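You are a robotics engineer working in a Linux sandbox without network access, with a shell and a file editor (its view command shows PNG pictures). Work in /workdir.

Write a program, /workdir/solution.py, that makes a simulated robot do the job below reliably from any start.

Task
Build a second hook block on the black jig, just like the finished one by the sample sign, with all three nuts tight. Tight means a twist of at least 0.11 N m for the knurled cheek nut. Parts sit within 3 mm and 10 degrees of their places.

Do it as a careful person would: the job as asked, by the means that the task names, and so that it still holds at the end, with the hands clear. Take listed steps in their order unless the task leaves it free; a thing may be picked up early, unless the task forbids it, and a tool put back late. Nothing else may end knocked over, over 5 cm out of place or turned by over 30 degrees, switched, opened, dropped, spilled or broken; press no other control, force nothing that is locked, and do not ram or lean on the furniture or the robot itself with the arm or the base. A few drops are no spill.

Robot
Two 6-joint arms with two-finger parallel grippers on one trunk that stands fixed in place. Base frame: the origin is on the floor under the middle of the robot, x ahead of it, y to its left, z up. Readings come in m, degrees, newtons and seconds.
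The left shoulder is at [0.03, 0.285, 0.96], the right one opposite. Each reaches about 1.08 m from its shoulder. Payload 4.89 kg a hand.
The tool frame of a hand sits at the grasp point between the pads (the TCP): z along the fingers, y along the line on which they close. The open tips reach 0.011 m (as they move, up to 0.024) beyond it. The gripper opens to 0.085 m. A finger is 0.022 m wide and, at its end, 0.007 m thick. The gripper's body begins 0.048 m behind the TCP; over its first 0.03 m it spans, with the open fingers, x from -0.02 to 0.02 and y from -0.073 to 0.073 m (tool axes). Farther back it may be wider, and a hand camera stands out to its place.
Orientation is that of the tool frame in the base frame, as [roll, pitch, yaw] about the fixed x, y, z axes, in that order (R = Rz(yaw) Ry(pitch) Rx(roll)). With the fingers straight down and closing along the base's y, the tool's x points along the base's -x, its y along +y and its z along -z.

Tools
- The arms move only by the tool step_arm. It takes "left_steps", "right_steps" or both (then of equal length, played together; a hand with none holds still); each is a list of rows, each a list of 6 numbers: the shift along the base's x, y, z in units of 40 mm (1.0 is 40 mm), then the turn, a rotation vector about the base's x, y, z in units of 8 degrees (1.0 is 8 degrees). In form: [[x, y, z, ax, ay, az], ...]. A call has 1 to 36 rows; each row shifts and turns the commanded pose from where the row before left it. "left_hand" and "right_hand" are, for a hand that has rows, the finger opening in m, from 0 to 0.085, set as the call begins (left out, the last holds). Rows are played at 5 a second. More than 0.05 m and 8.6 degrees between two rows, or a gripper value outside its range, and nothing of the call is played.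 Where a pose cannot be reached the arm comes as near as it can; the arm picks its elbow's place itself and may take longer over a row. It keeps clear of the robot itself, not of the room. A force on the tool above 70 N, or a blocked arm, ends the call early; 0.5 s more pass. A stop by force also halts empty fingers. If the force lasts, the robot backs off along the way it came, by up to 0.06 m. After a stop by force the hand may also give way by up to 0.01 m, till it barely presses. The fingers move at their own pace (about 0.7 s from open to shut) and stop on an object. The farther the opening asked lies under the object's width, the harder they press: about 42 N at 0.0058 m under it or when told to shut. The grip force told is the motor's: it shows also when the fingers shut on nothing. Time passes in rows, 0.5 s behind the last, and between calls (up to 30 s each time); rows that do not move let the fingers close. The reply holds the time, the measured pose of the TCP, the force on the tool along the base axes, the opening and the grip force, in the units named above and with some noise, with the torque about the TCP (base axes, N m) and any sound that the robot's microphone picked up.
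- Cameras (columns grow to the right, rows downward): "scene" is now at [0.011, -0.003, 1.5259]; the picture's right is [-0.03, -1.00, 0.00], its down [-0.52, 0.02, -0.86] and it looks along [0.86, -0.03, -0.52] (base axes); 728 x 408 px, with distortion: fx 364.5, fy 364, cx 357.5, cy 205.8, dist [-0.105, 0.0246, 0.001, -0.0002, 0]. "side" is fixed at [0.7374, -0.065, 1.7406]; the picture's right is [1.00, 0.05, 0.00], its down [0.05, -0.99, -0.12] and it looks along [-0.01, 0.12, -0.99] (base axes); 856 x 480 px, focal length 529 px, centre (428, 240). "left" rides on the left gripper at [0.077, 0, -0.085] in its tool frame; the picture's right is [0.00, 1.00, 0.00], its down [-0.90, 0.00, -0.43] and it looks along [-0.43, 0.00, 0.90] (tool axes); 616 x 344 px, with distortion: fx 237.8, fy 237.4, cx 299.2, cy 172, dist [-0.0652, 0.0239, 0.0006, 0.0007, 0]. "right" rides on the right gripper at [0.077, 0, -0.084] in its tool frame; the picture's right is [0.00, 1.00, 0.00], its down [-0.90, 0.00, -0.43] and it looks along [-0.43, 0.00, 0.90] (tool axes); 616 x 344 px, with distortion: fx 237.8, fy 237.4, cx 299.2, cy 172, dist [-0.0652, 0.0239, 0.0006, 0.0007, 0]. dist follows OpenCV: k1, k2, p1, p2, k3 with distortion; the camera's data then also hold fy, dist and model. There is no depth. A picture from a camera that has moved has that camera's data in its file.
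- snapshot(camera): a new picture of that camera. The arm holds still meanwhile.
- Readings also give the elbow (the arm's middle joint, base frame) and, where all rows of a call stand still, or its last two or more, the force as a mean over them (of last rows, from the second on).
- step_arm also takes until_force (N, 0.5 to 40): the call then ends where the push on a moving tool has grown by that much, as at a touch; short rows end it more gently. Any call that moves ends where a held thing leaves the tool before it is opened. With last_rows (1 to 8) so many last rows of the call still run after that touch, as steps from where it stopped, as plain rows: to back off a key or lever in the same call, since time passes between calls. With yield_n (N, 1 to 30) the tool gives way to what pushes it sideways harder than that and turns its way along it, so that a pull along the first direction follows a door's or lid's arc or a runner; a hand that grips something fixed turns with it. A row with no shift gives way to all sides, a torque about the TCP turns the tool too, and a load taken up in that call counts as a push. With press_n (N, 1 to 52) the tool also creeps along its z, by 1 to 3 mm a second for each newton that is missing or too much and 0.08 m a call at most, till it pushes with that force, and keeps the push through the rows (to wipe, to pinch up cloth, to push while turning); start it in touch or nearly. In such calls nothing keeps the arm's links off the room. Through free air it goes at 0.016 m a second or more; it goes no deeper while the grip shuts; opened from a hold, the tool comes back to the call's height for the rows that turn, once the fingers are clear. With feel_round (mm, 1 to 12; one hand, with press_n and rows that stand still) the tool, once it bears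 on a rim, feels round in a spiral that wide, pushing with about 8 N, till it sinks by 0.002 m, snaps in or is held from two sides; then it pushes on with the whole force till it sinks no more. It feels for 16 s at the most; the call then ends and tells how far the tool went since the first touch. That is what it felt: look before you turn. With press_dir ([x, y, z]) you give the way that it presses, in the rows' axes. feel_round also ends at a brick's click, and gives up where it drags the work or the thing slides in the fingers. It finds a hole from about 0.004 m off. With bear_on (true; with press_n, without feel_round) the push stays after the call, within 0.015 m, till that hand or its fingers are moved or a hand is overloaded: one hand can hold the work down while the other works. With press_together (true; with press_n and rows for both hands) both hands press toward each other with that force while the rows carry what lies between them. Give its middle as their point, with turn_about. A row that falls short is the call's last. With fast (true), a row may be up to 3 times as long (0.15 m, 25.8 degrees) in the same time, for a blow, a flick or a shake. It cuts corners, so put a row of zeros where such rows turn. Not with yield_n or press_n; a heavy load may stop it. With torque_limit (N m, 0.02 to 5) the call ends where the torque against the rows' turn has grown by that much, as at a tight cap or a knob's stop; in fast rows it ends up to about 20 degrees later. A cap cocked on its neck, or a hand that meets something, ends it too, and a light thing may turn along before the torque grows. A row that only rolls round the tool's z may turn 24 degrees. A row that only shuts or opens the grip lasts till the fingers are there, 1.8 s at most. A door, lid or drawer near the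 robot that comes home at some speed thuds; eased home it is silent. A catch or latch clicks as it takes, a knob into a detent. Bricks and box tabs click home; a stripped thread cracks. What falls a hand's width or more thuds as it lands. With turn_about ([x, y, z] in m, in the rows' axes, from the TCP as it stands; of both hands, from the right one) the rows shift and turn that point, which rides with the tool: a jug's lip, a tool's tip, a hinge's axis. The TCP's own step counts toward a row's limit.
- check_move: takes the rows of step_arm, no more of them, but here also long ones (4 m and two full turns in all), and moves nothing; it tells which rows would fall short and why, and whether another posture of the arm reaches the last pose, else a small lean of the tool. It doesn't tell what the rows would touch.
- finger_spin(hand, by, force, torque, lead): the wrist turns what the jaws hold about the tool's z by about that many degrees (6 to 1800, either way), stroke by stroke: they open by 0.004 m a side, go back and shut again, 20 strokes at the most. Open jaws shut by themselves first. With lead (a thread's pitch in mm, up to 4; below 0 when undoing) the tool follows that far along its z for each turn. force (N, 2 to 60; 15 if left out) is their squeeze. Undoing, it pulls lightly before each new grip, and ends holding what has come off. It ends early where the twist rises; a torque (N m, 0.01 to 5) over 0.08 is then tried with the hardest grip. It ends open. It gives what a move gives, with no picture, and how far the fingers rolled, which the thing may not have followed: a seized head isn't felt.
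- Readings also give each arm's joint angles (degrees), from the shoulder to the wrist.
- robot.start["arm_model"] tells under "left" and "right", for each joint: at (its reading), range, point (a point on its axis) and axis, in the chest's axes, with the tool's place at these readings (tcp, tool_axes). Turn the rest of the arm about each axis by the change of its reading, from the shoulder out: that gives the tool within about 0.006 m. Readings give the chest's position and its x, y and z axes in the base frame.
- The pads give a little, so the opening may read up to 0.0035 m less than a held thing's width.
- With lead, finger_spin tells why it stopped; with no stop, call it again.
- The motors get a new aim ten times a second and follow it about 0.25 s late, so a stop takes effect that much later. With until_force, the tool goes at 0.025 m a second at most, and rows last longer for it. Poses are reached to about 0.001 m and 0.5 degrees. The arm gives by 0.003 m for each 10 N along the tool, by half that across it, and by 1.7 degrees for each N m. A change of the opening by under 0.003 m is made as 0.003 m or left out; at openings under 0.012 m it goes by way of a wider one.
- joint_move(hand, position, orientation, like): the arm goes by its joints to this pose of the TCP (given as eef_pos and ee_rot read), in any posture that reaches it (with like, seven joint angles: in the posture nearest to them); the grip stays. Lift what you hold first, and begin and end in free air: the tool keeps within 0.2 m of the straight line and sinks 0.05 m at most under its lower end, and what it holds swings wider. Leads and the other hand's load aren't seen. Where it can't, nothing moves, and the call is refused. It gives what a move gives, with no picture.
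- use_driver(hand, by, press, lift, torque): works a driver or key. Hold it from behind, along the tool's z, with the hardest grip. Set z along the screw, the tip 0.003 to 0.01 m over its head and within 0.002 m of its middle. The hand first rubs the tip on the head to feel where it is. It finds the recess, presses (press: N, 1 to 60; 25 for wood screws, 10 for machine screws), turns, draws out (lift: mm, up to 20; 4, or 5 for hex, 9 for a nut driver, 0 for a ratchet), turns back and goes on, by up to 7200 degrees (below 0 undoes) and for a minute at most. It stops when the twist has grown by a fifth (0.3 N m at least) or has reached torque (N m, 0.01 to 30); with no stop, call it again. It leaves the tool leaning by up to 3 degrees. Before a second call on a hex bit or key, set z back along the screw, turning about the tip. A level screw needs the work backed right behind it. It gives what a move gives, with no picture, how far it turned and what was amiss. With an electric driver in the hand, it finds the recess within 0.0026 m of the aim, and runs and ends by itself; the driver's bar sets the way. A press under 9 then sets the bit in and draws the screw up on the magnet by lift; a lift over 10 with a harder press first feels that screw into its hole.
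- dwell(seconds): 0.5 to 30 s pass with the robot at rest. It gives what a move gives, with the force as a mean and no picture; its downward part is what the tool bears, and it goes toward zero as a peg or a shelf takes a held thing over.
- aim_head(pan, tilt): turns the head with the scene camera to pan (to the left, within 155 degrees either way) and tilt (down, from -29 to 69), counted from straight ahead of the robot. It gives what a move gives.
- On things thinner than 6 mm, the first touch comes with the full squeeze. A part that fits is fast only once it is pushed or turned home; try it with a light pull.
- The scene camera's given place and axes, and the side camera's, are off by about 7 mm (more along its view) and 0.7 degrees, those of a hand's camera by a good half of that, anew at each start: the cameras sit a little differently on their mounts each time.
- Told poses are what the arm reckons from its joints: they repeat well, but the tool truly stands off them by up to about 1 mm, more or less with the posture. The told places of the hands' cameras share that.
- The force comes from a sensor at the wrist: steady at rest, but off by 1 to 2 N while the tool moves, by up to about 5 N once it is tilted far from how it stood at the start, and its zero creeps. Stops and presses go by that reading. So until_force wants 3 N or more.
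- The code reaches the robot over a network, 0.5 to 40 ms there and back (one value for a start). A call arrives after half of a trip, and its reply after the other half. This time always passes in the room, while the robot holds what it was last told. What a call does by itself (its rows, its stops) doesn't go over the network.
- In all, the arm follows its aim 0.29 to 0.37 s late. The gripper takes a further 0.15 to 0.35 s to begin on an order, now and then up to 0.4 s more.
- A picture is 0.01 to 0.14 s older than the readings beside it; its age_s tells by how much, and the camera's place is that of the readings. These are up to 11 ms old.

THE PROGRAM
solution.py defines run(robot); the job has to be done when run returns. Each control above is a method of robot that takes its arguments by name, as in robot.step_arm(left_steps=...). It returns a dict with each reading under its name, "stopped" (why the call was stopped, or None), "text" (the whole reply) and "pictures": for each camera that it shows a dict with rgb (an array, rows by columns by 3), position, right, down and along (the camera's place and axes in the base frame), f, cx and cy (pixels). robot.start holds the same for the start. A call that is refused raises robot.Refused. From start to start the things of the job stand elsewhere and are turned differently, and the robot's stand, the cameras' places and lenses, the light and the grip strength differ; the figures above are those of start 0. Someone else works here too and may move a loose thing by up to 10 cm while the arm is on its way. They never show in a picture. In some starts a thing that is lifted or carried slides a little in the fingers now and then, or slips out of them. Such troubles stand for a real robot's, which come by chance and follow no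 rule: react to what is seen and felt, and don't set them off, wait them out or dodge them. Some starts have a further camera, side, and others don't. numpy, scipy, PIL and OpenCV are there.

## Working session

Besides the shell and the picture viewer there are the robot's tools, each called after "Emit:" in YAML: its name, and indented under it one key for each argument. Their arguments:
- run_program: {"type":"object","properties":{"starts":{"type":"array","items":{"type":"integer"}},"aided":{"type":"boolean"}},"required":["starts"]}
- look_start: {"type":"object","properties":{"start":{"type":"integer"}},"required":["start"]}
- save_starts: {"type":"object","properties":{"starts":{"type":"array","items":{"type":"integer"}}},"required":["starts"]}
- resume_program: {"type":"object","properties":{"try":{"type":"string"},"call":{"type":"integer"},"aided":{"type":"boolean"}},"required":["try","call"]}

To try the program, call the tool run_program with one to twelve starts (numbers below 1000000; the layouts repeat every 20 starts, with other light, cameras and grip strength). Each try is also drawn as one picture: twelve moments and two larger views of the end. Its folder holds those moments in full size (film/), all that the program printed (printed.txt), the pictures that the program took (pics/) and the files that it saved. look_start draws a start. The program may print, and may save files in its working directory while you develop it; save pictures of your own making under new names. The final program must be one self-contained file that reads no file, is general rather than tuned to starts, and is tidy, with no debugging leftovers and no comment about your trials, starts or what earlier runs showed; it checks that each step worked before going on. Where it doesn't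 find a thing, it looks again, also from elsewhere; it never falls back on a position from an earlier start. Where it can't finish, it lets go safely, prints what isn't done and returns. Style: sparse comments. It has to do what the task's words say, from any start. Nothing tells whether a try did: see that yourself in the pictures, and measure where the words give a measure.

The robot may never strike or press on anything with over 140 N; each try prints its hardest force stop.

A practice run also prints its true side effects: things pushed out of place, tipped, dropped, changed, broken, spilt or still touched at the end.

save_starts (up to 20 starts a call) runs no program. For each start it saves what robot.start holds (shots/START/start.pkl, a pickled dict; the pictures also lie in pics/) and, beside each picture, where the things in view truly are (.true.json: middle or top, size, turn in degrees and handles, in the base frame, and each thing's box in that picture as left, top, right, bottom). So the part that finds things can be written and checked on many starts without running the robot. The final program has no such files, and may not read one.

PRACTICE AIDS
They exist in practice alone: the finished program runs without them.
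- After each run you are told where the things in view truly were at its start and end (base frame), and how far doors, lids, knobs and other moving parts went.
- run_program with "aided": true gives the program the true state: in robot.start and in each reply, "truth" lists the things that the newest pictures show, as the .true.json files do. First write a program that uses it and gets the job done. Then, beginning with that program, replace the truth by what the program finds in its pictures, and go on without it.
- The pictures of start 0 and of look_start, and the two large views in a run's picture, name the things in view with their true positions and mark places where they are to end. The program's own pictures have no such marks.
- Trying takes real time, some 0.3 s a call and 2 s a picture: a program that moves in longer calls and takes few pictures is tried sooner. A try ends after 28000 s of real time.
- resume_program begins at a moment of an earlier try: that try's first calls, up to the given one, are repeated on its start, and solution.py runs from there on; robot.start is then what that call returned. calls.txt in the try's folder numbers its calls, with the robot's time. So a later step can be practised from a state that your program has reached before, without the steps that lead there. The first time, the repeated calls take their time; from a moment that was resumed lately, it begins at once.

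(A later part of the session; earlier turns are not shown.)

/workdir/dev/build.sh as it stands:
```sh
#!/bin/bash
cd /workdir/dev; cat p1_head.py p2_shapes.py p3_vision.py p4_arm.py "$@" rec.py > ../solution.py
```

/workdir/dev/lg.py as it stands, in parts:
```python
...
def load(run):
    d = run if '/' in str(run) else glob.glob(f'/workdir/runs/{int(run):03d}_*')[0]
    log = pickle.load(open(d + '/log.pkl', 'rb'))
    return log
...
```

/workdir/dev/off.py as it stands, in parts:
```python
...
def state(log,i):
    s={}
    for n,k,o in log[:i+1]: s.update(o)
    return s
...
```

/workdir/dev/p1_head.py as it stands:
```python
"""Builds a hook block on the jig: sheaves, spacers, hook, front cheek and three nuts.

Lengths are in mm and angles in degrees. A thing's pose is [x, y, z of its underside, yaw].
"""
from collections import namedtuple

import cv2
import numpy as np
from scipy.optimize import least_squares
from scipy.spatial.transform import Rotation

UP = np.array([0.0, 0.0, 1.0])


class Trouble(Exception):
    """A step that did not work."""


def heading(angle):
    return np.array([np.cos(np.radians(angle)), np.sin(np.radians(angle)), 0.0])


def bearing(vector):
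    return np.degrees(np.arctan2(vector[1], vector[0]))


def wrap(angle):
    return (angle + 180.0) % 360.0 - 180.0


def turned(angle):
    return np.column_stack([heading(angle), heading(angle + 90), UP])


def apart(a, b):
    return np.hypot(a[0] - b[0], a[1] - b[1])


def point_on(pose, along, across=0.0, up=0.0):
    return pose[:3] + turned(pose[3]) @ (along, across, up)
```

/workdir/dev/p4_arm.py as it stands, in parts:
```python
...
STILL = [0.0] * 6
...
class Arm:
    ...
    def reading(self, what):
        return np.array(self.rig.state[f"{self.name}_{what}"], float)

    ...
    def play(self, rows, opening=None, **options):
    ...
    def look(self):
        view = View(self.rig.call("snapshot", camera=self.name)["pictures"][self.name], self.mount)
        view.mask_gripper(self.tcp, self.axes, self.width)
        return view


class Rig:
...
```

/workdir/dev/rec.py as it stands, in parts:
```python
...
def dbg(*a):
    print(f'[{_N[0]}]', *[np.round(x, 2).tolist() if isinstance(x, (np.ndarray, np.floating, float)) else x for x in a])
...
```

```bash
cd /workdir; cat dev/p5_plan.py dev/p6_job.py dev/rec.py; cat dev/lg.py dev/off.py dev/geo.py
```

```text
# ---------------------------------------------------------------- planning

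Grasp = namedtuple("Grasp", "arm yaw lean")
Plan = namedtuple("Plan", "cost grasp goal turn")
FINGER_PLAY = 7.0  # a side, while the fingers go down round a part


def placed_blocks(blocks, pose):
    return [[*point_on(pose, along)[:2], pose[3], length, width, radius, pose[2] + top]
            for along, length, width, radius, top in blocks]


def clearance(points, blocks):
    """The least distance from the points to any of the placed blocks."""
    x, y, yaw, length, width, radius, top = np.array(blocks).T
    local = (points[:, :1] - x + 1j * (points[:, 1:2] - y)) * np.exp(-1j * np.radians(yaw))
    aside = np.hypot(np.maximum(abs(local.real) - length, 0), np.maximum(abs(local.imag) - width, 0))
    return np.maximum(aside - radius, points[:, 2:] - top).min()


def hand_points(tcp, yaw, lean, opening):
    """Points on the outside of the fingers, the gripper's body and the camera."""
    half, tip = opening / 2, finger_reach(opening)
    finger = [(half, 0), (half + 7.5, 0), (half + 10, 15), (half + 14, 30), (half + 24, 38),
              (min(half + 38, 70), 52), (73, tip + 48), (35, tip + 48), (0, tip + 48)]
    points = [(x * (1 + back / 90), s * y, tip - back)
              for y, back in finger for s in (-1, 1) for x in (-11, -4, 4, 11)]
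    points += [(x, y, z) for x, z in ((-42, -80), (55, -70), (80, -68), (105, -78))
               for y in (-28, -14, 0, 14, 28)]
    return tcp + np.array(points) @ tool_axes(yaw, lean).T


def tcp_for(tips, yaw, lean, opening):
    """Where the TCP is when the lowest corner of the finger tips is at the height of tips."""
    slant = np.sin(np.radians(lean))
    middle = tips + 11 * abs(slant) * UP - 12 * slant * heading(yaw)
    return middle - finger_reach(opening) * tool_axes(yaw, lean)[:, 2]


def gripping(kind, pose, yaw, lean):
    balance = -3 if kind is FRONT_CHEEK else 0
    return tcp_for(point_on(pose, balance, up=kind.grip), yaw, lean, kind.width)


def pose_cost(arm, kind, pose, yaw, lean, blocks, safe_height):
    """How awkward it is to hold a part at pose and to lift it from there; inf if it can't be done."""
    tcp = gripping(kind, pose, yaw, lean)
    stretch, roll = arm.posture(tcp + (safe_height - pose[2]) * UP, yaw, lean)
    if stretch > MAX_STRETCH or roll > MAX_ROLL:
        return np.inf
    room = clearance(hand_points(tcp, yaw, lean, kind.width + 2 * FINGER_PLAY), blocks)
    if room < 0.5:
        return np.inf
    return roll / 40 + max(0, stretch - 770) / 6 + 2 * max(0, 7 - room)


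def hand_yaws(kind, pose):
    if kind.is_round:
        return np.arange(0.0, 360.0, 15.0)
    offsets = (0,) if kind is FRONT_CHEEK else (0, -20, 20)
    return [pose[3] + flip + offset for flip in (0, 180) for offset in offsets]


def best_transfer(arms, kind, pose, goals, leans, blocks, safe_height, any_turn):
    """The least awkward way to take the part from pose to one of the goals, or None."""
    plans = []
    for arm in arms:
        for lean in leans:
            if plans and min(plan.cost for plan in plans) < abs(lean):
                continue
            picks = [(pose_cost(arm, kind, pose, yaw, lean, blocks, safe_height), yaw)
                     for yaw in hand_yaws(kind, pose)]
            for cost, yaw in sorted(pick for pick in picks if pick[0] < np.inf)[:8]:
                for goal in goals:
                    turns = np.arange(-180.0, 180.0, 15.0) if any_turn else [goal[3] - pose[3]]
                    for turn in turns:
                        end = np.r_[goal[:3], pose[3] + turn]
                        swing = abs(arm.unwound(yaw + turn, end) - arm.unwound(yaw, pose))
                        total = cost + abs(lean) + swing / 50
                        if plans and total > plans[-1].cost:
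                            continue
                        total += pose_cost(arm, kind, end, yaw + turn, lean, blocks, safe_height)
                        if total < (plans[-1].cost if plans else np.inf):
                            plans.append(Plan(total, Grasp(arm, yaw, lean), end, turn))
    return plans[-1] if plans else None


# ---------------------------------------------------------------- the job

TIGHT = 0.16


class Thing:
    def __init__(self, kind, pose):
        self.kind, self.pose = kind, np.array(pose, float)


class Hold:
    """A part in the fingers."""

    def __init__(self, arm, thing, lean):
        self.arm, self.thing, self.lean, self.width = arm, thing, lean, arm.width
        self.offset = (thing.pose[:3] - arm.tcp) @ arm.axes
        self.twist = thing.pose[3] - arm.yaw

    def pose(self):
        return np.r_[self.arm.tcp + self.arm.axes @ self.offset, self.arm.yaw + self.twist]

    def hand_at(self, pose, up=0.0):
        """TCP, yaw and lean that bring the part to up over pose."""
        yaw = pose[3] - self.twist
        return pose[:3] + up * UP - tool_axes(yaw, self.lean) @ self.offset, yaw, self.lean


class Job:
    def __init__(self, robot):
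        self.rig = Rig(robot)
        self.jig = self.sample = self.rest = self.active = None
        self.loose, self.done = [], []

    @property
    def bench(self):
        return self.jig[2] - JIG_HEIGHT

    @property
    def safe_height(self):
        return self.jig[2] + PIN_TIP + 10

    def seat_pose(self, seat):
        return np.r_[point_on(self.jig, seat.along, up=seat.height), self.jig[3]]

    def blocks(self, without=None):
        blocks = placed_blocks(JIG_BLOCKS, self.jig)
        for known, pose in ((SAMPLE_BLOCKS, self.sample), (REST_BLOCKS, self.rest)):
            if pose is not None:
                blocks += placed_blocks(known, pose)
        for seat in self.done:
            blocks += placed_blocks(seat.kind.blocks, self.seat_pose(seat))
        for thing in self.loose:
            if thing is not without:
                blocks += placed_blocks(thing.kind.blocks, thing.pose)
        return blocks

    def rise(self, arm):
        lowest = arm.tcp[2] + finger_reach(arm.width) * arm.axes[2, 2] - 11 * abs(arm.axes[2, 0])
        if self.jig is not None and lowest < self.safe_height - 6:
            arm.move(arm.tcp + (self.safe_height - lowest) * UP, stride=20)

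    def park(self, arm):
        self.rise(arm)
        arm.move((430, 380 * arm.side, 1020), 180, 0)

    def use(self, arm):
        if self.active is not arm:
            self.park(self.rig.left if arm is self.rig.right else self.rig.right)
            self.active = arm

    def travel(self, arm, tcp, yaw, lean, **options):
        self.use(arm)
        self.rise(arm)
        return arm.move(arm.drawn_in(tcp, yaw, lean), yaw, lean, **options)

    def nearest_arm(self, point):
        return min(self.rig.arms, key=lambda arm: apart(arm.foot, point))

    def calibrate(self, arm):
        views = []
        for turn, lean, ahead in ((0, 15, 10), (-70, 0, 20), (0, 0, 60), (70, 0, 20), (0, 0, 0)):
            yaw = arm.swing(self.jig) + 180 + turn
            self.travel(arm, self.jig[:3] - ahead * heading(yaw) + 80 * UP, yaw, lean, opening=85)
            views.append(arm.look())
        poses = []
        for view in views:
            rough = matches(view, JIG, self.jig, 20, self.jig[3] + np.arange(-3.0, 4.0), 0.8)[0]
            found = fit([view], JIG, rough.pose, (0, 1, 2, 3), (4, 3, 2, 1.25))
            dbg('cal', rough.support, found.pose, found.support)
            poses.append(found.pose)
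        arm.mount, self.jig = fit_mount(views, poses)
        arm.calibrated = True
        dbg('mount', arm.name, arm.mount, self.jig)

    def survey(self):
        for along, across in ((280, -120), (280, 0), (95, 0), (95, -120), (-95, -120), (-95, 0), (-280, 0), (-280, -120)):
            spot = point_on(self.jig, along, across)
            arm = self.nearest_arm(spot)
            yaw = self.jig[3] - 90
            self.travel(arm, spot - 27 * heading(yaw) + 115 * UP, yaw, 0, opening=85)
            arm.look()

    def screens(self, base):
        return [(seat.along + along + x - base, 0, radius + 0.5, seat.height + (7 if radius > 12 and seat.kind.is_round else 0), seat.height + top)
                for seat in self.done for along, length, _, radius, top in seat.kind.blocks
                for x in np.linspace(-length, length, int(length / 4) + 1)]

    def see_jig(self, view):
        if any(seat.kind is FRONT_CHEEK for seat in self.done):
            model = joined(shape(cheek_lines(STACK + PLATE)), THREADS)
            screens = [s for s in self.screens(0) if s[3] >= STACK + PLATE]
            rough = matches(view, model, self.jig, 12, self.jig[3] + np.arange(-3.0, 4.0), 0.8)[0]
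            found = fit([view], model, rough.pose, (0, 1, 3), screens=screens)
        else:
            model, screens = BACK_CHEEK, self.screens(0)
            rough = matches(view, JIG, self.jig, 12, self.jig[3] + np.arange(-3.0, 4.0), 0.8)[0]
            found = fit([view], JIG, rough.pose, (0, 1, 3), screens=screens)
            found = fit([view], model, found.pose, (0, 1, 3), (2, 1.25), screens)
        dbg('jig', rough.support, found.pose, found.support, 'z', fit([view], model, found.pose, (0, 1, 2, 3), screens=screens).pose)
        self.jig = found.pose

    def pick(self, thing, grasp):
        arm, yaw, lean = grasp
        kind = thing.kind
        free = (0, 1) if kind.is_round else (0, 1, 3)
        opening = kind.width + 2 * FINGER_PLAY
        tcp = gripping(kind, thing.pose, yaw, lean)
        lift = (self.safe_height - thing.pose[2]) * UP
        self.travel(arm, tcp + lift - 50 * heading(yaw), yaw, lean, opening=opening)
        views = [arm.look()]
        yaws = (thing.pose[3],) if kind.is_round else thing.pose[3] + np.arange(-8.0, 9.0, 2)
        rough = matches(views[0], kind.shape, thing.pose, 20, yaws, 0.7)[0]
        found = fit(views, kind.shape, rough.pose, free)
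        dbg('found', kind.name, rough.support, found.pose, found.support)
        if found.support < 0.4:
            raise Trouble('not found')
        yaw += wrap(found.pose[3] - thing.pose[3])
        thing.pose = found.pose
        tcp = gripping(kind, thing.pose, yaw, lean)
        arm.move(tcp + lift, yaw, lean)
        if arm.move(tcp + 3 * UP, yaw, lean, stride=5, until_force=5):
            raise Trouble('met something')
        arm.home_in(tcp + 3 * UP, yaw, lean, 0.4)
        views.append(arm.look())
        found = fit(views[1:], kind.shape, thing.pose, free)
        dbg('close', found.pose, found.support, 'both', fit(views, kind.shape, thing.pose, free + (2,)).pose)
        hit = arm.sink(12, 3, 1)
        floor = arm.tcp[2] + finger_reach(arm.width) * arm.axes[2, 2] - 11 * abs(arm.axes[2, 0])
        dbg('touch', hit, floor, self.bench)
        tcp = gripping(kind, found.pose, yaw, lean) + (floor - self.bench) * UP
        arm.home_in(tcp, yaw, lean, 0.4)
        arm.jaws(kind.width - 8)
        view = arm.look()
        held = fit([view], kind.shape, found.pose, free)
        thing.pose = held.pose
        hold = Hold(arm, thing, lean)
        dbg('gripped', arm.width, held.pose, held.support, 'offset', hold.offset, 'z', arm.tcp[2] - tcp[2])
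        self.loose.remove(thing)
        stop = arm.move(*hold.hand_at(thing.pose, lift[2]), stride=15)
        if stop:
            raise Trouble(stop)
        return hold

    def free_spots(self):
        corners = [self.jig[:2], self.sample[:2]] + [p for p in self.known]
        hull = cv2.convexHull(np.float32(corners))
        blocks = self.blocks()
        spots = [np.r_[point_on(self.jig, along, across, -JIG_HEIGHT), self.jig[3]]
                 for along in range(-250, 251, 20) for across in range(-160, 41, 20)]
        return [s for s in spots if cv2.pointPolygonTest(hull, tuple(np.float32(s[:2])), True) > 0
                and clearance(s[None, :3] - 100 * UP, blocks) > 45]

    def plan(self, thing, seat):
        kind, blocks = thing.kind, self.blocks(thing)
        leans = (0,) if kind is CHEEK_NUT else (0, 8, -8, 16, -16)
        return best_transfer(self.rig.arms, kind, thing.pose, [self.seat_pose(seat)], leans, blocks,
                             self.safe_height, kind.is_round)

    def stage(self, thing, seat):
        kind = thing.kind
        spots = sorted(self.free_spots(), key=lambda s: max(apart(s, arm.foot) for arm in self.rig.arms))[:3]
        leans = (0, 8, -8, 16, -16, 24, -24, 32, -32, 40, -40)
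        plan = best_transfer(self.rig.arms, kind, thing.pose, spots, leans, self.blocks(thing), self.safe_height, True)
        dbg('stage', plan.cost, plan.grasp.arm.name, plan.grasp[1:], plan.goal)
        hold = self.pick(thing, plan.grasp)
        arm = hold.arm
        arm.move(*hold.hand_at(plan.goal, self.safe_height - plan.goal[2]))
        arm.look()
        arm.move(*hold.hand_at(plan.goal, 6), stride=15)
        arm.sink(10, 3, 1)
        thing.pose = np.r_[hold.pose()[:2], self.bench, hold.pose()[3]]
        arm.jaws(kind.width + 10)
        self.loose.append(thing)
        self.rise(arm)

    def put(self, hold, seat, turn):
        arm, kind = hold.arm, seat.kind
        goal = self.seat_pose(seat)
        goal[3] = turn if kind.is_round else goal[3]
        tcp, yaw, lean = hold.hand_at(goal, self.safe_height - goal[2])
        aside = 60 * heading(yaw + 90) if kind is FRONT_CHEEK else 0
        aside = aside if np.sum(aside * (arm.foot - tcp)) > 0 else -aside
        post = np.r_[self.jig[:2], tcp[2]] - 35 * heading(yaw) + aside
        stop = arm.move(arm.drawn_in(post, yaw, lean), yaw, lean)
        if stop:
            raise Trouble(stop)
        view = arm.look()
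        free = (0, 1) if kind.is_round else (0, 1, 3)
        held = fit([view], kind.shape, hold.pose(), free)
        dbg('held', arm.width, (held.pose[:3] - hold.pose()[:3]) @ arm.axes, held.pose[3] - hold.pose()[3], held.support)
        lines = kind.shape.lines[:, :3] * (1.1, 1.1, 1)
        view.mask(np.vstack([lines, lines * (1, 1, 0)]) @ turned(held.pose[3]).T + held.pose[:3])
        self.see_jig(view)
        goal[:3] = self.seat_pose(seat)[:3]
        goal[3] = turn if kind.is_round else self.jig[3]
        arm.move(*hold.hand_at(goal, self.safe_height - goal[2]))
        over = hold.hand_at(goal, PIN_TIP + 2.5 - seat.height)
        arm.move(*over, stride=4)
        arm.home_in(*over)
        dbg('over', (hold.pose()[:3] - goal[:3]) @ arm.axes, arm.reading('wrist_force'))
        arm.look()
        hit = arm.sink(PIN_TIP + 4.5 - seat.height, 4, 1 if seat.height > 20 else 2)
        dbg('sunk', hit, (hold.pose()[:3] - goal[:3]) @ turned(arm.yaw), arm.reading('wrist_force'))
        arm.look()
        short = hold.pose()[2] - goal[2]
        if short > (8 if kind is CHEEK_NUT else 2.5):
            raise Trouble('short')
        if kind is CHEEK_NUT:
            for _ in range(5):
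                reply = self.rig.call('finger_spin', hand=arm.name, by=1800, lead=PITCH, torque=TIGHT)
                dbg('spun', reply['stopped'], reply['fingers rolled'], arm.tcp - goal[:3], arm.yaw, arm.lean)
                arm.look()
                if reply['stopped']:
                    break
        else:
            if seat.height == 0:
                arm.move(arm.tcp + 1.5 * UP)
            arm.jaws(kind.width + 8)
        self.done.append(seat)
        self.rise(arm)
        view = arm.look()
        found = fit([view], kind.shape, goal, free)
        dbg('placed', found.pose - goal, found.support)

    def run(self):
        for t in self.rig.robot.start['truth']:
            if 'size' not in t: continue
            pose = np.r_[np.array(t['centre'][:2]) * 1000, t['foot_top_z'][0] * 1000, t['yaw']]
            if t['name'] == 'finished hook block': self.sample = np.r_[point_on(pose, -18, 0, 25), pose[3]]
            if t['name'] == 'red hook': pose[:3] = point_on(pose, -22)
            for kind in KINDS:
                if t['name'].endswith(kind.name): self.loose.append(Thing(kind, pose))
        if self.sample is None:
            self.sample = np.r_[point_on(np.array([528, -258, 785, -135.]) if self.loose[-1].pose[0] < 0 or abs([t for t in self.loose if t.kind is FRONT_CHEEK][0].pose[3] + 124) < 1 else np.array([805, -259, 785, -90.]), -18), 0]
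            self.sample[3] = -135 if self.sample[0] < 700 else -90
        self.jig = np.r_[point_on(self.sample, -224.5, 25, -9), self.sample[3]]
        self.rest = [t for t in self.loose if t.kind is FRONT_CHEEK][0].pose.copy()
        self.known = [t.pose[:2].copy() for t in self.loose]
        dbg([t.kind.name for t in self.loose])
        for arm in self.rig.arms:
            self.calibrate(arm)
        self.survey()
        for seat in SEATS:
            things = [t for t in self.loose if t.kind is seat.kind]
            for thing in things:
                thing.pose[2] = self.bench + (REST_HEIGHT if seat.kind is FRONT_CHEEK else 0)
            plans = [(self.plan(t, seat), t) for t in things]
            plan, thing = min(plans, key=lambda p: p[0].cost if p[0] else np.inf)
            if plan is None:
                self.stage(thing, seat)
                plan = self.plan(thing, seat)
            dbg('=== plan', seat.kind.name, plan.cost, plan.grasp.arm.name, plan.grasp[1:], plan.turn)
            hold = self.pick(thing, plan.grasp)
            self.put(hold, seat, plan.goal[3])
        self.park(self.active)


def run(robot):
    Job(robot).run()

# ---- development recorder
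import pickle as _pickle, traceback as _tb, os as _os, time as _time
class _Rec:
    def __init__(s, robot):
        s._r = robot; s.start = robot.start; s.Refused = robot.Refused; s.log = [('start', {}, s._slim(robot.start))]
    def _slim(s, o):
        o = dict(o)
        if o.get('pictures'):
            o['pictures'] = {c: {k: (cv2.imencode('.png', v)[1] if k == 'rgb' else v) for k, v in p.items()} for c, p in o['pictures'].items()}
        return o
    def __getattr__(s, name):
        f = getattr(s._r, name)
        def g(**k):
            o = f(**k); s.log.append((name, k, s._slim(o))); _N[0] = len(s.log) - 1; return o
        return g
_N = [0]
def dbg(*a):
    print(f'[{_N[0]}]', *[np.round(x, 2).tolist() if isinstance(x, (np.ndarray, np.floating, float)) else x for x in a])
_run = run
def run(robot):
    r = _Rec(robot); t = _time.process_time()
    try:
        _run(r)
    except Exception:
        print(_tb.format_exc())
    _pickle.dump(r.log, open('log.pkl', 'wb')); print('cpu', round(_time.process_time() - t, 1))
import sys, pickle, cv2, numpy as np, glob
def load(run):
    d = run if '/' in str(run) else glob.glob(f'/workdir/runs/{int(run):03d}_*')[0]
    log = pickle.load(open(d + '/log.pkl', 'rb'))
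    return log
def pics(o):
    return {c: {**p, 'rgb': cv2.imdecode(p['rgb'], 1)} for c, p in (o.get('pictures') or {}).items()}
def tile(ims, cols, out='/workdir/view/m.png'):
    ims = list(ims)
    while len(ims) % cols: ims.append(ims[0]*0)
    cv2.imwrite(out, np.vstack([np.hstack(ims[i:i+cols]) for i in range(0, len(ims), cols)]))
if __name__ == '__main__':
    # run scale cols crop calls...
    a = sys.argv; log = load(a[1]); sc = float(a[2]); crop = None if a[4] == '-' else [int(x) for x in a[4].split(',')]
    idx = []
    for t in a[5:]:
        if ':' in t: lo, hi = map(int, t.split(':')); idx += [i for i in range(lo, min(hi+1, len(log))) if log[i][0] == 'snapshot']
        else: idx.append(int(t))
    ims = []
    for i in idx:
        im = list(pics(log[i][2]).values())[0]['rgb'][:, :, ::-1]
        if im.shape[0] != 344: im = cv2.resize(im, (616, 344))
        if crop: im = im[crop[1]:crop[3], crop[0]:crop[2]]
        im = cv2.resize(np.ascontiguousarray(im), None, fx=sc, fy=sc, interpolation=cv2.INTER_CUBIC)
        cv2.putText(im, str(i), (4, 14), 0, 0.5, (0, 255, 0), 1); ims.append(im)
    tile(ims, int(a[3]))
import sys; sys.path.insert(0,'/workdir/dev')
from lg import *
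exec(''.join(open('/workdir/dev/'+f).read() for f in ['p1_head.py','p2_shapes.py','p3_vision.py','p4_arm.py']))
np.set_printoptions(precision=2,suppress=True,linewidth=170)
def state(log,i):
    s={}
    for n,k,o in log[:i+1]: s.update(o)
    return s
def view(log,i,mount=np.zeros(6),cam=None):
    P=pics(log[i][2]); c=cam or list(P)[0]; v=View(P[c],np.array(mount,float)); s=state(log,i); v.cam=c
    if c in('left','right'):
        v.tcp=1000*np.array(s[c+'_eef_pos']); v.R=Rotation.from_euler('xyz',s[c+'_ee_rot'],degrees=True).as_matrix(); v.w=1000*s[c+'_width']
        v.mask_gripper(v.tcp,v.R,v.w)
    return v
def overlay(v,model,pose,half=40,sc=7,screens=(),tag='',marks=True):
    pose=np.array(pose,float)
    e=find_edges(v,model,pose,1.25,screens); px=v.project(e[0]@turned(pose[3]).T+pose[:3])
    c=np.round(v.project(pose[:3]+model.lines[:,:3].mean(0)@turned(pose[3]).T)).astype(int) if len(model.lines) else px.mean(0).astype(int)
    hx,hy=half if hasattr(half,'__len__') else (half,half)
    M=np.float32([[sc,0,-sc*(c[0]-hx)],[0,sc,-sc*(c[1]-hy)]])
    im=v.rgb*(0.6+0.4*v.clear[...,None]); im=cv2.warpAffine(im,M,(int(2*hx*sc),int(2*hy*sc)),flags=cv2.INTER_CUBIC)
    im=np.clip(im,0,255).astype(np.uint8)[:,:,::-1].copy()
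    if marks:
      for p,q,s in zip(px,e[1],e[4]):
        a=((p-c+(hx,hy))*sc).round().astype(int); b=((q-c+(hx,hy))*sc).round().astype(int)
        cv2.circle(im,tuple(map(int,a)),1,(0,255,0),-1)
        if s>0.3 and sc>3: cv2.line(im,tuple(map(int,a)),tuple(map(int,b)),(255,255,0),1)
    cv2.putText(im,str(tag),(4,14),0,0.5,(0,255,255),1)
    return im
import numpy as np, cv2, pickle, json
def project(pic, P):
    P=np.asarray(P,float)-pic['position']
    x=P@pic['right']; y=P@pic['down']; z=P@pic['along']
    x=x/z; y=y/z
    k1,k2,p1,p2,k3=pic.get('dist',np.zeros(5))
    r=x*x+y*y; g=1+r*(k1+r*(k2+r*k3))
    xd=x*g+2*p1*x*y+p2*(r+2*x*x); yd=y*g+p1*(r+2*y*y)+2*p2*x*y
    return np.stack([pic['f']*xd+pic['cx'], pic.get('fy',pic['f'])*yd+pic['cy']],-1)
def ortho(pic, c, half, res, z, yaw=0):
    hx,hy=half if hasattr(half,'__len__') else (half,half)
    u=np.arange(-hx,hx+res/2,res); v=np.arange(hy,-hy-res/2,-res)
    U,V=np.meshgrid(u,v); ca,sa=np.cos(np.radians(yaw)),np.sin(np.radians(yaw))
    P=np.stack([c[0]+ca*U-sa*V,c[1]+sa*U+ca*V,U*0+z],-1)
    m=project(pic,P).astype(np.float32)
    return cv2.remap(pic['rgb'],m[...,0],m[...,1],cv2.INTER_CUBIC)
def truth(s):
    seen={}
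    for c in ['scene','left','right','side']:
        try: T=json.load(open(f'/workdir/shots/{s}/pics/000_{c}.true.json'))['things']
        except FileNotFoundError: continue
        for t in T: seen[(t['name'],tuple(t['centre']))]=t
    return list(seen.values())
```

Emit:
run_program:
  starts: [2]
  aided: true

```text
start 2: the program ran to its end; ended at 103 s after 73 calls; force stops 0; side effects: hb small is still touched; picture: runs/006_start2/film.png
truly, at the start (base frame, m): small cream sheave middle [0.864, 0.046, 0.772], turned -130.0 degrees; large teal sheave middle [0.93, 0.079, 0.772], turned -91.0 degrees; hook spacer middle [0.95, 0.184, 0.764], turned 36.0 degrees; red hook middle [0.873, 0.143, 0.764], turned -19.0 degrees; hook spacer middle [0.94, 0.24, 0.764], turned -100.0 degrees; front cheek middle [0.743, 0.078, 0.77], turned -114.0 degrees; knurled cheek nut middle [0.646, -0.015, 0.765], turned 73.0 degrees; knurled cheek nut middle [0.676, -0.151, 0.765], turned -152.0 degrees; knurled cheek nut middle [0.55, -0.063, 0.765], turned -163.0 degrees; finished hook block middle [0.563, -0.222, 0.779], turned -135.0 degrees; cheek rest middle [0.741, 0.075, 0.764], turned -114.0 degrees; sample sign middle [0.615, -0.269, 0.773], turned -135.0 degrees; kitchen scale tare button middle [0.597, -0.371, 0.779], slid to -0.0 (shut 0.0, open 0.002); broken mainspring middle [0.709, -0.254, 0.764], turned -135.0 degrees; pinned back cheek middle [0.752, -0.068, 0.793], turned -135.0 degrees; iron assembly jig middle [0.752, -0.068, 0.769], turned -135.0 degrees
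truly, at the end (base frame, m): small cream sheave middle [0.784, -0.034, 0.812], turned -115.0 degrees; large teal sheave middle [0.93, 0.079, 0.772], turned -91.0 degrees; hook spacer middle [0.95, 0.184, 0.764], turned 36.0 degrees; red hook middle [0.873, 0.143, 0.764], turned -19.0 degrees; hook spacer middle [0.94, 0.24, 0.764], turned -100.0 degrees; front cheek middle [0.743, 0.078, 0.77], turned -114.0 degrees; knurled cheek nut middle [0.646, -0.015, 0.765], turned 73.0 degrees; knurled cheek nut middle [0.676, -0.151, 0.765], turned -152.0 degrees; knurled cheek nut middle [0.55, -0.063, 0.765], turned -163.0 degrees; pinned back cheek middle [0.752, -0.068, 0.793], turned -135.0 degrees; iron assembly jig middle [0.752, -0.068, 0.769], turned -135.0 degrees; cheek rest middle [0.741, 0.075, 0.764], turned -114.0 degrees; tachometer spindle middle [0.9, -0.19, 0.77], turned to -0.0 degrees (shut 0.0, open 360.0); tachometer pointer middle [0.855, -0.224, 0.781], turned to 0.0 degrees (shut 0.0, open 270.0); hand tachometer middle [0.834, -0.233, 0.772], turned 33.0 degrees; zero button middle [0.817, -0.244, 0.783], slid to -0.0 (shut 0.0, open 0.003)
truly, parts that move: kitchen scale tare button slides from 0 (shut) to 2 (open) mm: -0 at the start, -0 to -0 on the way, -0 at the end; zero button slides from 0 (shut) to 3 (open) mm: -0 at the start, -0 to -0 on the way, -0 at the end; tachometer spindle turns from 0 (shut) to 360 (open) degrees: -0 at the start, -0 to -0 on the way, -0 at the end; tachometer pointer turns from 0 (shut) to 270 (open) degrees: 0 at the start, 0 to 0 on the way, 0 at the end
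[0] ['cream sheave', 'teal sheave', 'spacer', 'hook', 'spacer', 'front cheek', 'nut', 'nut', 'nut']
[11] cal 0.7599999904632568 [754.42, -66.58, 776.03, -134.78] 0.75
[11] cal 0.8100000023841858 [754.27, -69.53, 776.15, -134.77] 0.86
[11] cal 0.7900000214576721 [754.27, -66.8, 775.27, -134.71] 0.8
[11] cal 0.8399999737739563 [751.78, -65.4, 775.89, -134.79] 0.83
[11] cal 0.75 [754.39, -66.67, 776.05, -134.83] 0.77
[11] mount left [-1.27, -0.68, -0.54, 0.18, -0.3, -0.02] [752.21, -68.03, 775.79, -134.86]
[22] cal 0.75 [751.98, -62.15, 773.82, -135.21] 0.81
[22] cal 0.7300000190734863 [756.4, -64.96, 773.43, -135.13] 0.85
[22] cal 0.6700000166893005 [751.34, -62.11, 773.59, -135.16] 0.85
[22] cal 0.8299999833106995 [747.2, -65.77, 773.71, -135.24] 0.85
[22] cal 0.7599999904632568 [751.84, -62.28, 773.29, -135.13] 0.84
[22] mount right [-5.05, -1.07, -2.14, -0.3, 0.16, -0.36] [751.96, -67.01, 775.42, -134.79]
[39] === plan cream sheave 5.25 left (np.float64(165.0), 0) 15.0
[41] found cream sheave 0.7200000286102295 [864.14, 46.67, 759.42, -130.0] 0.74
[50] close [864.69, 46.18, 759.42, -130.0] 0.73 both [863.35, 46.55, 760.98, -130.0]
[51] touch True 759.7 759.42
[59] gripped 30.0 [864.79, 44.89, 759.42, -130.0] 0.6 offset [-0.6, -0.61, 26.48] z -0.03
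[62] held 30.0 [0.5, -0.28, -0.0] 0.0 0.62
[62] jig 0.699999988079071 [752.1, -68.37, 775.42, -134.66] 0.73 z [752.04, -68.38, 776.44, -134.66]
[70] over [0.2, -0.21, -38.51] [0.7, -0.1, -0.7]
[72] sunk True [0.3, 0.01, 24.31] [0.1, -0.6, 0.4]
Traceback (most recent call last):
  File "solution.py", line 848, in run
    _run(r)
    ~~~~^^^
  File "solution.py", line 824, in run
    Job(robot).run()
    ~~~~~~~~~~~~~~^^
  File "solution.py", line 819, in run
    self.put(hold, seat, plan.goal[3])
    ~~~~~~~~^^^^^^^^^^^^^^^^^^^^^^^^^^
  File "solution.py", line 772, in put
    raise Trouble('short')
<run_path>.Trouble: short

cpu 2.4
```

```bash
cd /workdir; python3 dev/lg.py 6 1.5 2 - 41 50 59 62 70 72; python3 - <<'E'
import sys; sys.path.insert(0,'dev')
from lg import *
log=load(6)
np.set_printoptions(precision=2,suppress=True,linewidth=200)
for i in range(50,len(log)):
    n,k,o=log[i]
    if n=='step_arm':
        print(i,n,len(k.get('left_steps',[])),{a:b for a,b in k.items() if 'steps' not in a},np.array(o['left_eef_pos'])*1000,o['left_ee_rot'],o['left_wrist_force'],o['left_width'],o['stopped'],o['time'])
print(log[71][2]['text'])
E
```

```text
51 step_arm 13 {'until_force': 3} [864.5  46.9 781.6] [179.7, 0.0, 165.4] [0.2, -0.4, 1.0] 0.0444 stopped in row 10 (left hand): the force on the tool changed by as much as was asked; the commanded pose now lies on the row's line, as far along as the tool got 76.2
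52 step_arm 3 {} [864.7  45.7 785.6] [-179.8, 0.2, 164.9] [-0.4, 0.0, -0.9] 0.0444 None 77.5
53 step_arm 3 {} [864.6  46.6 786.4] [179.9, -0.3, 164.9] [0.3, -0.3, -0.8] 0.0444 None 78.7
54 step_arm 3 {} [864.5  46.6 785.5] [179.9, -0.3, 164.9] [-0.2, -0.4, -0.7] 0.0444 None 80.0
55 step_arm 3 {} [864.4  45.8 786.5] [-179.8, 0.3, 164.9] [0.3, 0.3, -0.3] 0.0444 None 81.2
56 step_arm 3 {} [865.3  46.5 785.8] [179.8, 0.1, 165.4] [0.2, -0.1, 0.0] 0.0444 None 82.5
57 step_arm 3 {} [864.4  46.2 785.7] [179.9, -0.3, 164.9] [0.1, -0.5, 0.1] 0.0444 None 83.7
58 step_arm 2 {'left_hand': 0.022} [864.5  45.6 785.9] [-180.0, -0.3, 164.9] [0.0, -0.2, -0.2] 0.03 None 85.8
60 step_arm 7 {} [864.4  45.7 847.8] [-180.0, 0.0, 164.9] [0.6, 0.2, -0.8] 0.03 None 87.9
61 step_arm 6 {} [787.2 -66.6 847.6] [-179.7, 0.3, 179.8] [0.4, 0.1, -0.6] 0.03 None 89.7
63 step_arm 3 {} [784.7 -33.6 848.2] [179.9, -0.2, 179.8] [-0.1, -0.2, -0.2] 0.03 None 91.2
64 step_arm 4 {} [785.4 -33.8 840.2] [179.9, 0.3, 179.8] [0.6, 0.2, -0.4] 0.03 None 92.6
65 step_arm 3 {} [785.5 -33.8 840.2] [179.9, -0.2, -179.7] [0.5, 0.0, -0.4] 0.03 None 93.8
66 step_arm 3 {} [785.5 -33.8 840.1] [179.9, -0.2, 179.8] [0.7, 0.3, -0.1] 0.03 None 95.1
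67 step_arm 3 {} [784.4 -33.8 841. ] [-179.6, 0.3, 179.8] [0.5, -0.4, -0.2] 0.03 None 96.3
68 step_arm 3 {} [785.5 -33.6 840.1] [179.8, -0.2, 179.8] [0.3, -0.3, -0.2] 0.03 None 97.6
69 step_arm 3 {} [785.7 -33.5 840.8] [179.8, -0.2, 179.8] [0.3, 0.0, 0.1] 0.03 None 98.8
70 step_arm 3 {} [784.7 -33.5 840.4] [-179.7, 0.3, -179.7] [0.7, -0.1, -0.7] 0.03 None 100.1
72 step_arm 21 {'until_force': 4} [784.8 -33.5 826.2] [-179.7, 0.3, -179.7] [0.1, -0.6, 0.4] 0.03 stopped in row 11 (left hand): the force on the tool changed by as much as was asked; the commanded pose now lies on the row's line, as far along as the tool got 102.8
takenTraceback (most recent call last):
  File "/workdir/dev/lg.py", line 21, in <module>
    im = list(pics(log[i][2]).values())[0]['rgb'][:, :, ::-1]
         ~~~~~~~~~~~~~~~~~~~~~~~~~~~~~~^^^
IndexError: list index out of range
```

View /workdir/view/m.png

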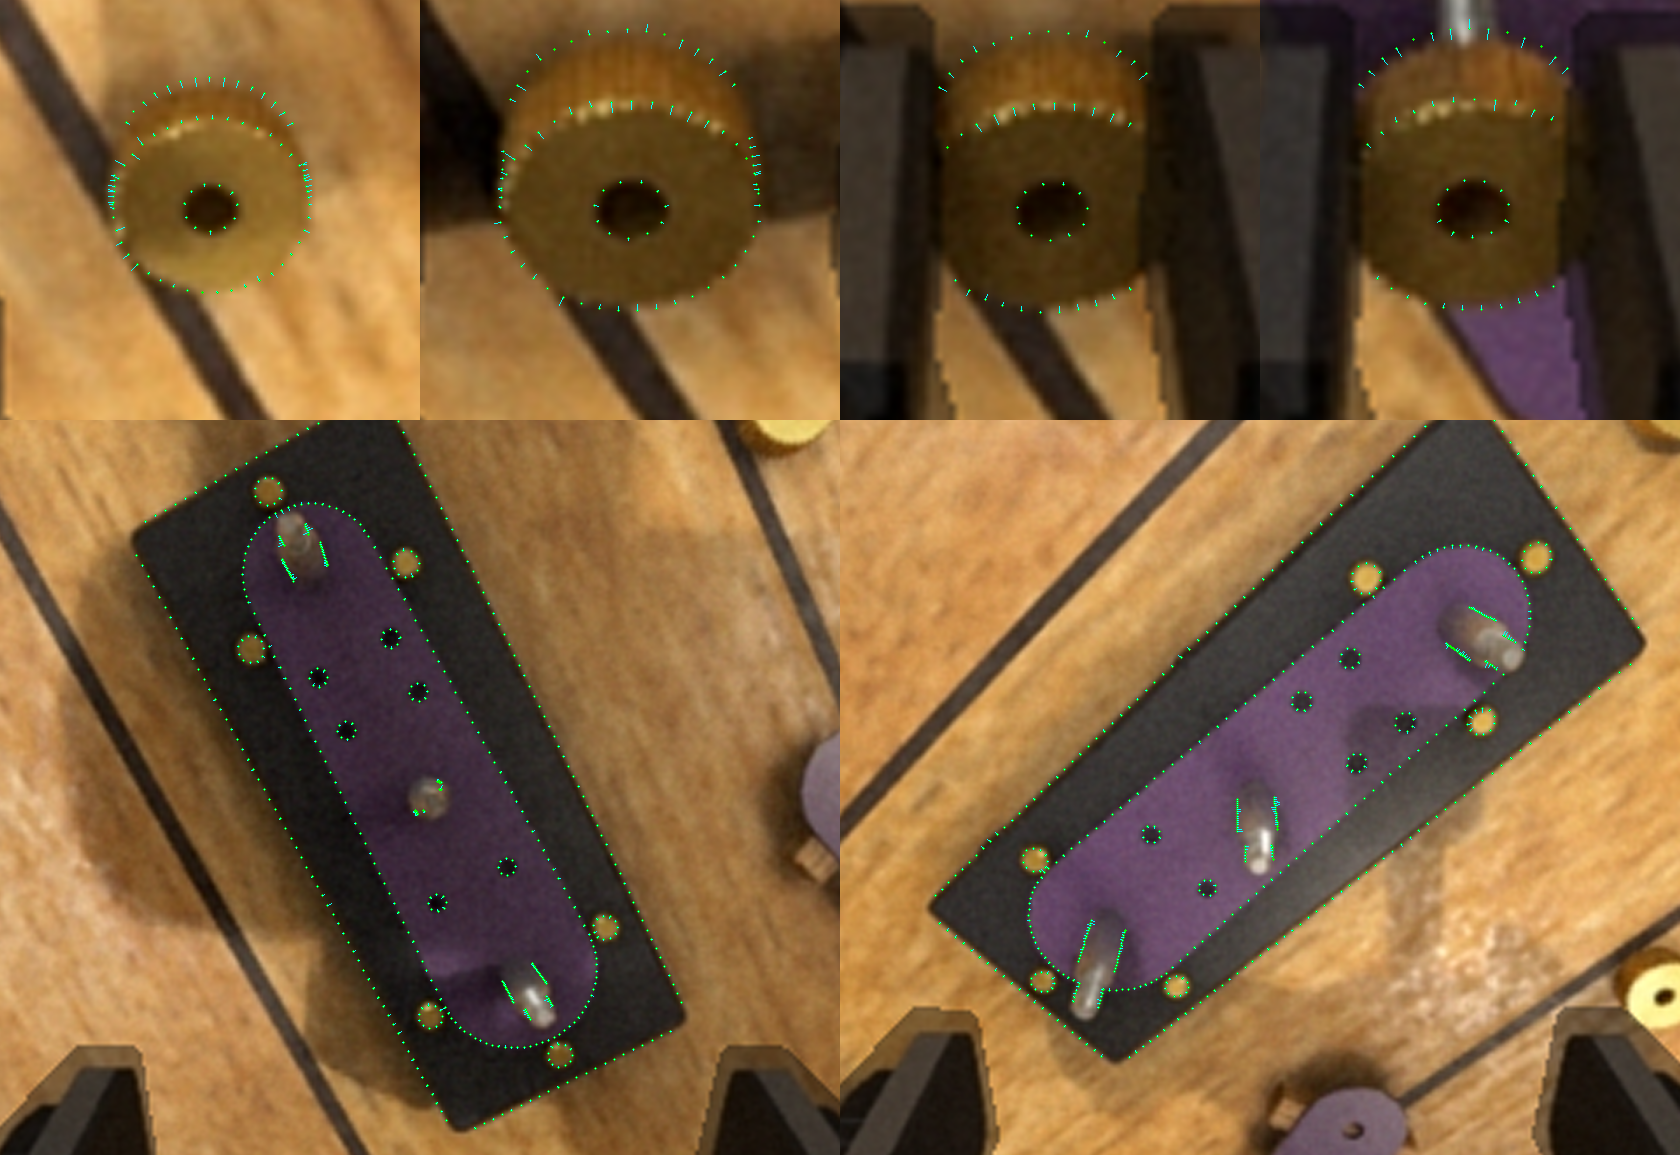

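```bash
cd /workdir; python3 dev/lg.py 6 1.3 2 - 41:73
```

```text
(no output)
```

View /workdir/view/m.png

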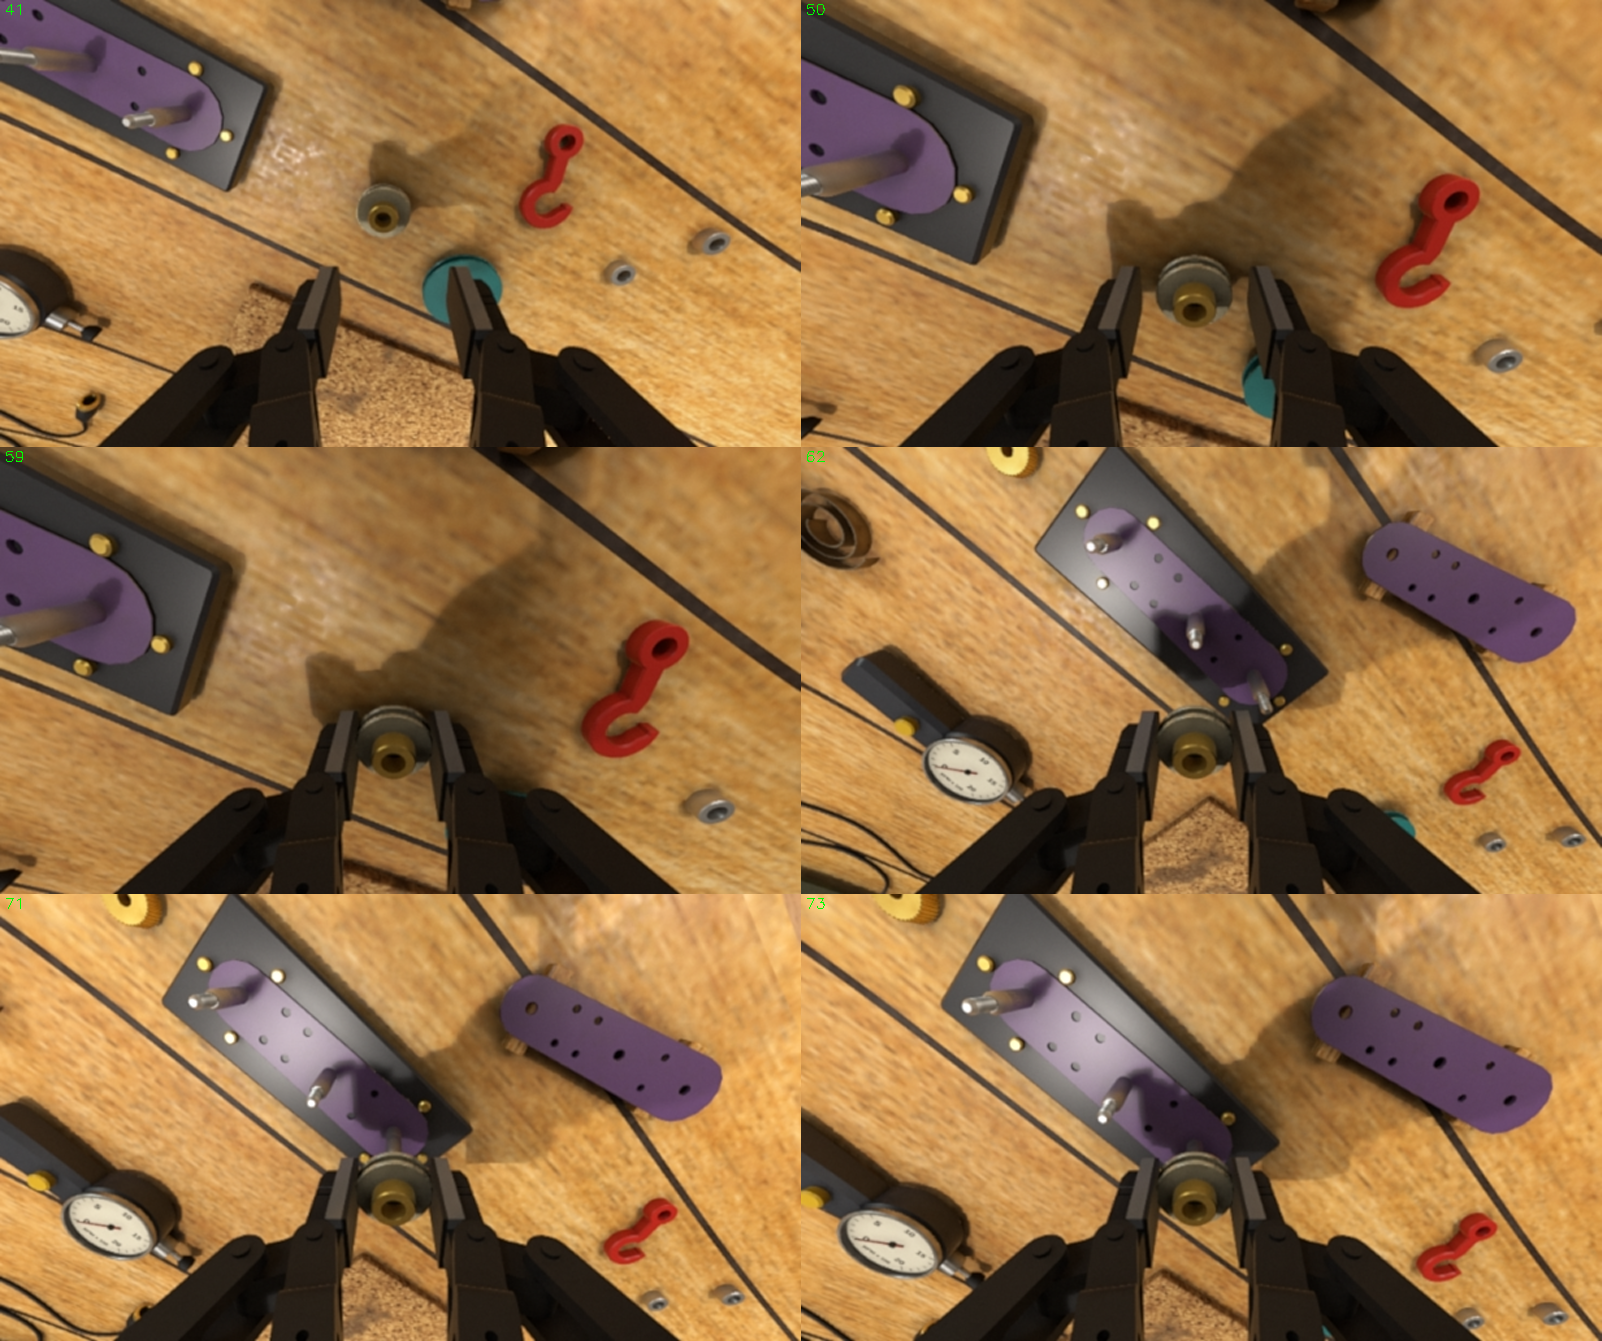

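```bash
cd /workdir; cat > dev/ex4.py <<'E'
def run(robot):
    rig = Rig(robot); arm = rig.left
    def show(tag):
        dbg(tag, arm.tcp, arm.reading('ee_rot'), arm.reading('wrist_force'), arm.reading('wrist_torque'), rig.state.get('stopped'), rig.state['time'])
    show('start')
    for k in range(14):
        arm.play([[0,0,-0.5/40,0,0,0]]+[STILL]*3)
        show('step')
        if arm.reading('wrist_force')[2] > 18: break
    arm.look()
E
dev/build.sh ex4.py; tail -5 runs/006_start2/calls.txt
```

```text
69 98.8 s step_arm
70 100.1 s step_arm
71 100.1 s snapshot
72 102.8 s step_arm
73 102.8 s snapshot
```

Emit:
resume_program:
  try: "006_start2"
  call: 72
  aided: true

```text
start 2: the program ran to its end; ended at 123 s after 15 calls; force stops 0; side effects: hb small is still touched; picture: runs/007_start2/film.png
truly, at the start (base frame, m): small cream sheave middle [0.864, 0.046, 0.772], turned -130.0 degrees; large teal sheave middle [0.93, 0.079, 0.772], turned -91.0 degrees; hook spacer middle [0.95, 0.184, 0.764], turned 36.0 degrees; red hook middle [0.873, 0.143, 0.764], turned -19.0 degrees; hook spacer middle [0.94, 0.24, 0.764], turned -100.0 degrees; front cheek middle [0.743, 0.078, 0.77], turned -114.0 degrees; knurled cheek nut middle [0.646, -0.015, 0.765], turned 73.0 degrees; knurled cheek nut middle [0.676, -0.151, 0.765], turned -152.0 degrees; knurled cheek nut middle [0.55, -0.063, 0.765], turned -163.0 degrees; finished hook block middle [0.563, -0.222, 0.779], turned -135.0 degrees; cheek rest middle [0.741, 0.075, 0.764], turned -114.0 degrees; sample sign middle [0.615, -0.269, 0.773], turned -135.0 degrees; kitchen scale tare button middle [0.597, -0.371, 0.779], slid to -0.0 (shut 0.0, open 0.002); broken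 mainspring middle [0.709, -0.254, 0.764], turned -135.0 degrees; pinned back cheek middle [0.752, -0.068, 0.793], turned -135.0 degrees; iron assembly jig middle [0.752, -0.068, 0.769], turned -135.0 degrees
truly, at the end (base frame, m): small cream sheave middle [0.784, -0.034, 0.806], turned -115.0 degrees; large teal sheave middle [0.93, 0.079, 0.772], turned -91.0 degrees; hook spacer middle [0.95, 0.184, 0.764], turned 36.0 degrees; red hook middle [0.873, 0.143, 0.764], turned -19.0 degrees; hook spacer middle [0.94, 0.24, 0.764], turned -100.0 degrees; front cheek middle [0.743, 0.078, 0.77], turned -114.0 degrees; knurled cheek nut middle [0.646, -0.015, 0.765], turned 73.0 degrees; knurled cheek nut middle [0.676, -0.151, 0.765], turned -152.0 degrees; knurled cheek nut middle [0.55, -0.063, 0.765], turned -163.0 degrees; pinned back cheek middle [0.751, -0.068, 0.794], turned -135.0 degrees; iron assembly jig middle [0.752, -0.068, 0.769], turned -135.0 degrees; cheek rest middle [0.741, 0.075, 0.764], turned -114.0 degrees; tachometer spindle middle [0.9, -0.19, 0.77], turned to -0.0 degrees (shut 0.0, open 360.0); tachometer pointer middle [0.855, -0.224, 0.781], turned to 0.0 degrees (shut 0.0, open 270.0); hand tachometer middle [0.834, -0.233, 0.772], turned 33.0 degrees; zero button middle [0.817, -0.244, 0.783], slid to -0.0 (shut 0.0, open 0.003)
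truly, parts that move: kitchen scale tare button slides from 0 (shut) to 2 (open) mm: -0 at the start, -0 to -0 on the way, -0 at the end; zero button slides from 0 (shut) to 3 (open) mm: -0 at the start, -0 to -0 on the way, -0 at the end; tachometer spindle turns from 0 (shut) to 360 (open) degrees: -0 at the start, -0 to -0 on the way, -0 at the end; tachometer pointer turns from 0 (shut) to 270 (open) degrees: 0 at the start, 0 to 0 on the way, 0 at the end
[0] start [784.6, -33.5, 826.2] [-179.7, 0.3, -179.7] [0.1, -0.6, 0.4] [0.09, 0.03, 0.02] stopped in row 11 (left hand): the force on the tool changed by as much as was asked; the commanded pose now lies on the row's line, as far along as the tool got 102.8
[1] step [784.6, -33.5, 826.2] [-179.7, 0.3, -179.7] [0.4, -0.5, -0.2] [0.07, 0.06, 0.02] None 104.2
[2] step [784.6, -33.5, 826.2] [-179.7, 0.3, -179.7] [0.2, -0.3, 2.5] [0.04, 0.01, 0.01] None 105.7
[3] step [784.6, -33.5, 826.2] [-179.7, 0.3, -179.7] [0.5, -0.5, 2.3] [0.06, 0.06, 0.01] None 107.1
[4] step [784.7, -33.6, 826.2] [-179.7, 0.4, -179.7] [-0.3, -0.3, 4.4] [0.06, 0.0, 0.01] None 108.6
[5] step [784.7, -33.6, 826.2] [-179.7, 0.4, -179.7] [-0.3, -0.3, 4.2] [0.05, -0.02, 0.01] None 110.0
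[6] step [784.8, -33.7, 826.1] [-179.7, 0.4, -179.7] [-0.7, -0.2, 5.9] [0.09, 0.03, 0.01] None 111.5
[7] step [784.9, -33.7, 826.1] [-179.7, 0.4, -179.7] [-0.5, -0.3, 6.0] [0.08, 0.0, 0.02] None 112.9
[8] step [785.0, -33.8, 826.1] [-179.7, 0.5, -179.7] [-0.9, 0.3, 7.7] [0.04, 0.03, 0.02] None 114.4
[9] step [785.1, -33.9, 826.1] [-179.7, 0.5, -179.7] [-0.7, 0.0, 7.6] [0.07, 0.0, 0.01] None 115.8
[10] step [785.1, -32.9, 820.8] [-179.7, 0.3, -179.7] [1.0, -1.0, -0.1] [0.08, 0.04, 0.01] None 117.3
[11] step [785.1, -32.9, 820.8] [-179.7, 0.3, -179.7] [1.1, -0.3, -0.3] [0.0, 0.07, 0.01] None 118.7
[12] step [784.9, -33.4, 820.1] [-179.7, 0.4, -179.7] [2.3, -0.5, 0.4] [0.04, -0.01, 0.01] None 120.2
[13] step [784.9, -33.4, 820.1] [-179.7, 0.4, -179.7] [2.2, -0.4, 0.5] [0.01, -0.02, 0.01] None 121.6
[14] step [785.0, -33.3, 819.1] [-179.7, 0.4, -179.7] [1.9, -0.4, 0.5] [-0.05, 0.08, 0.01] None 123.0
cpu 0.1
```

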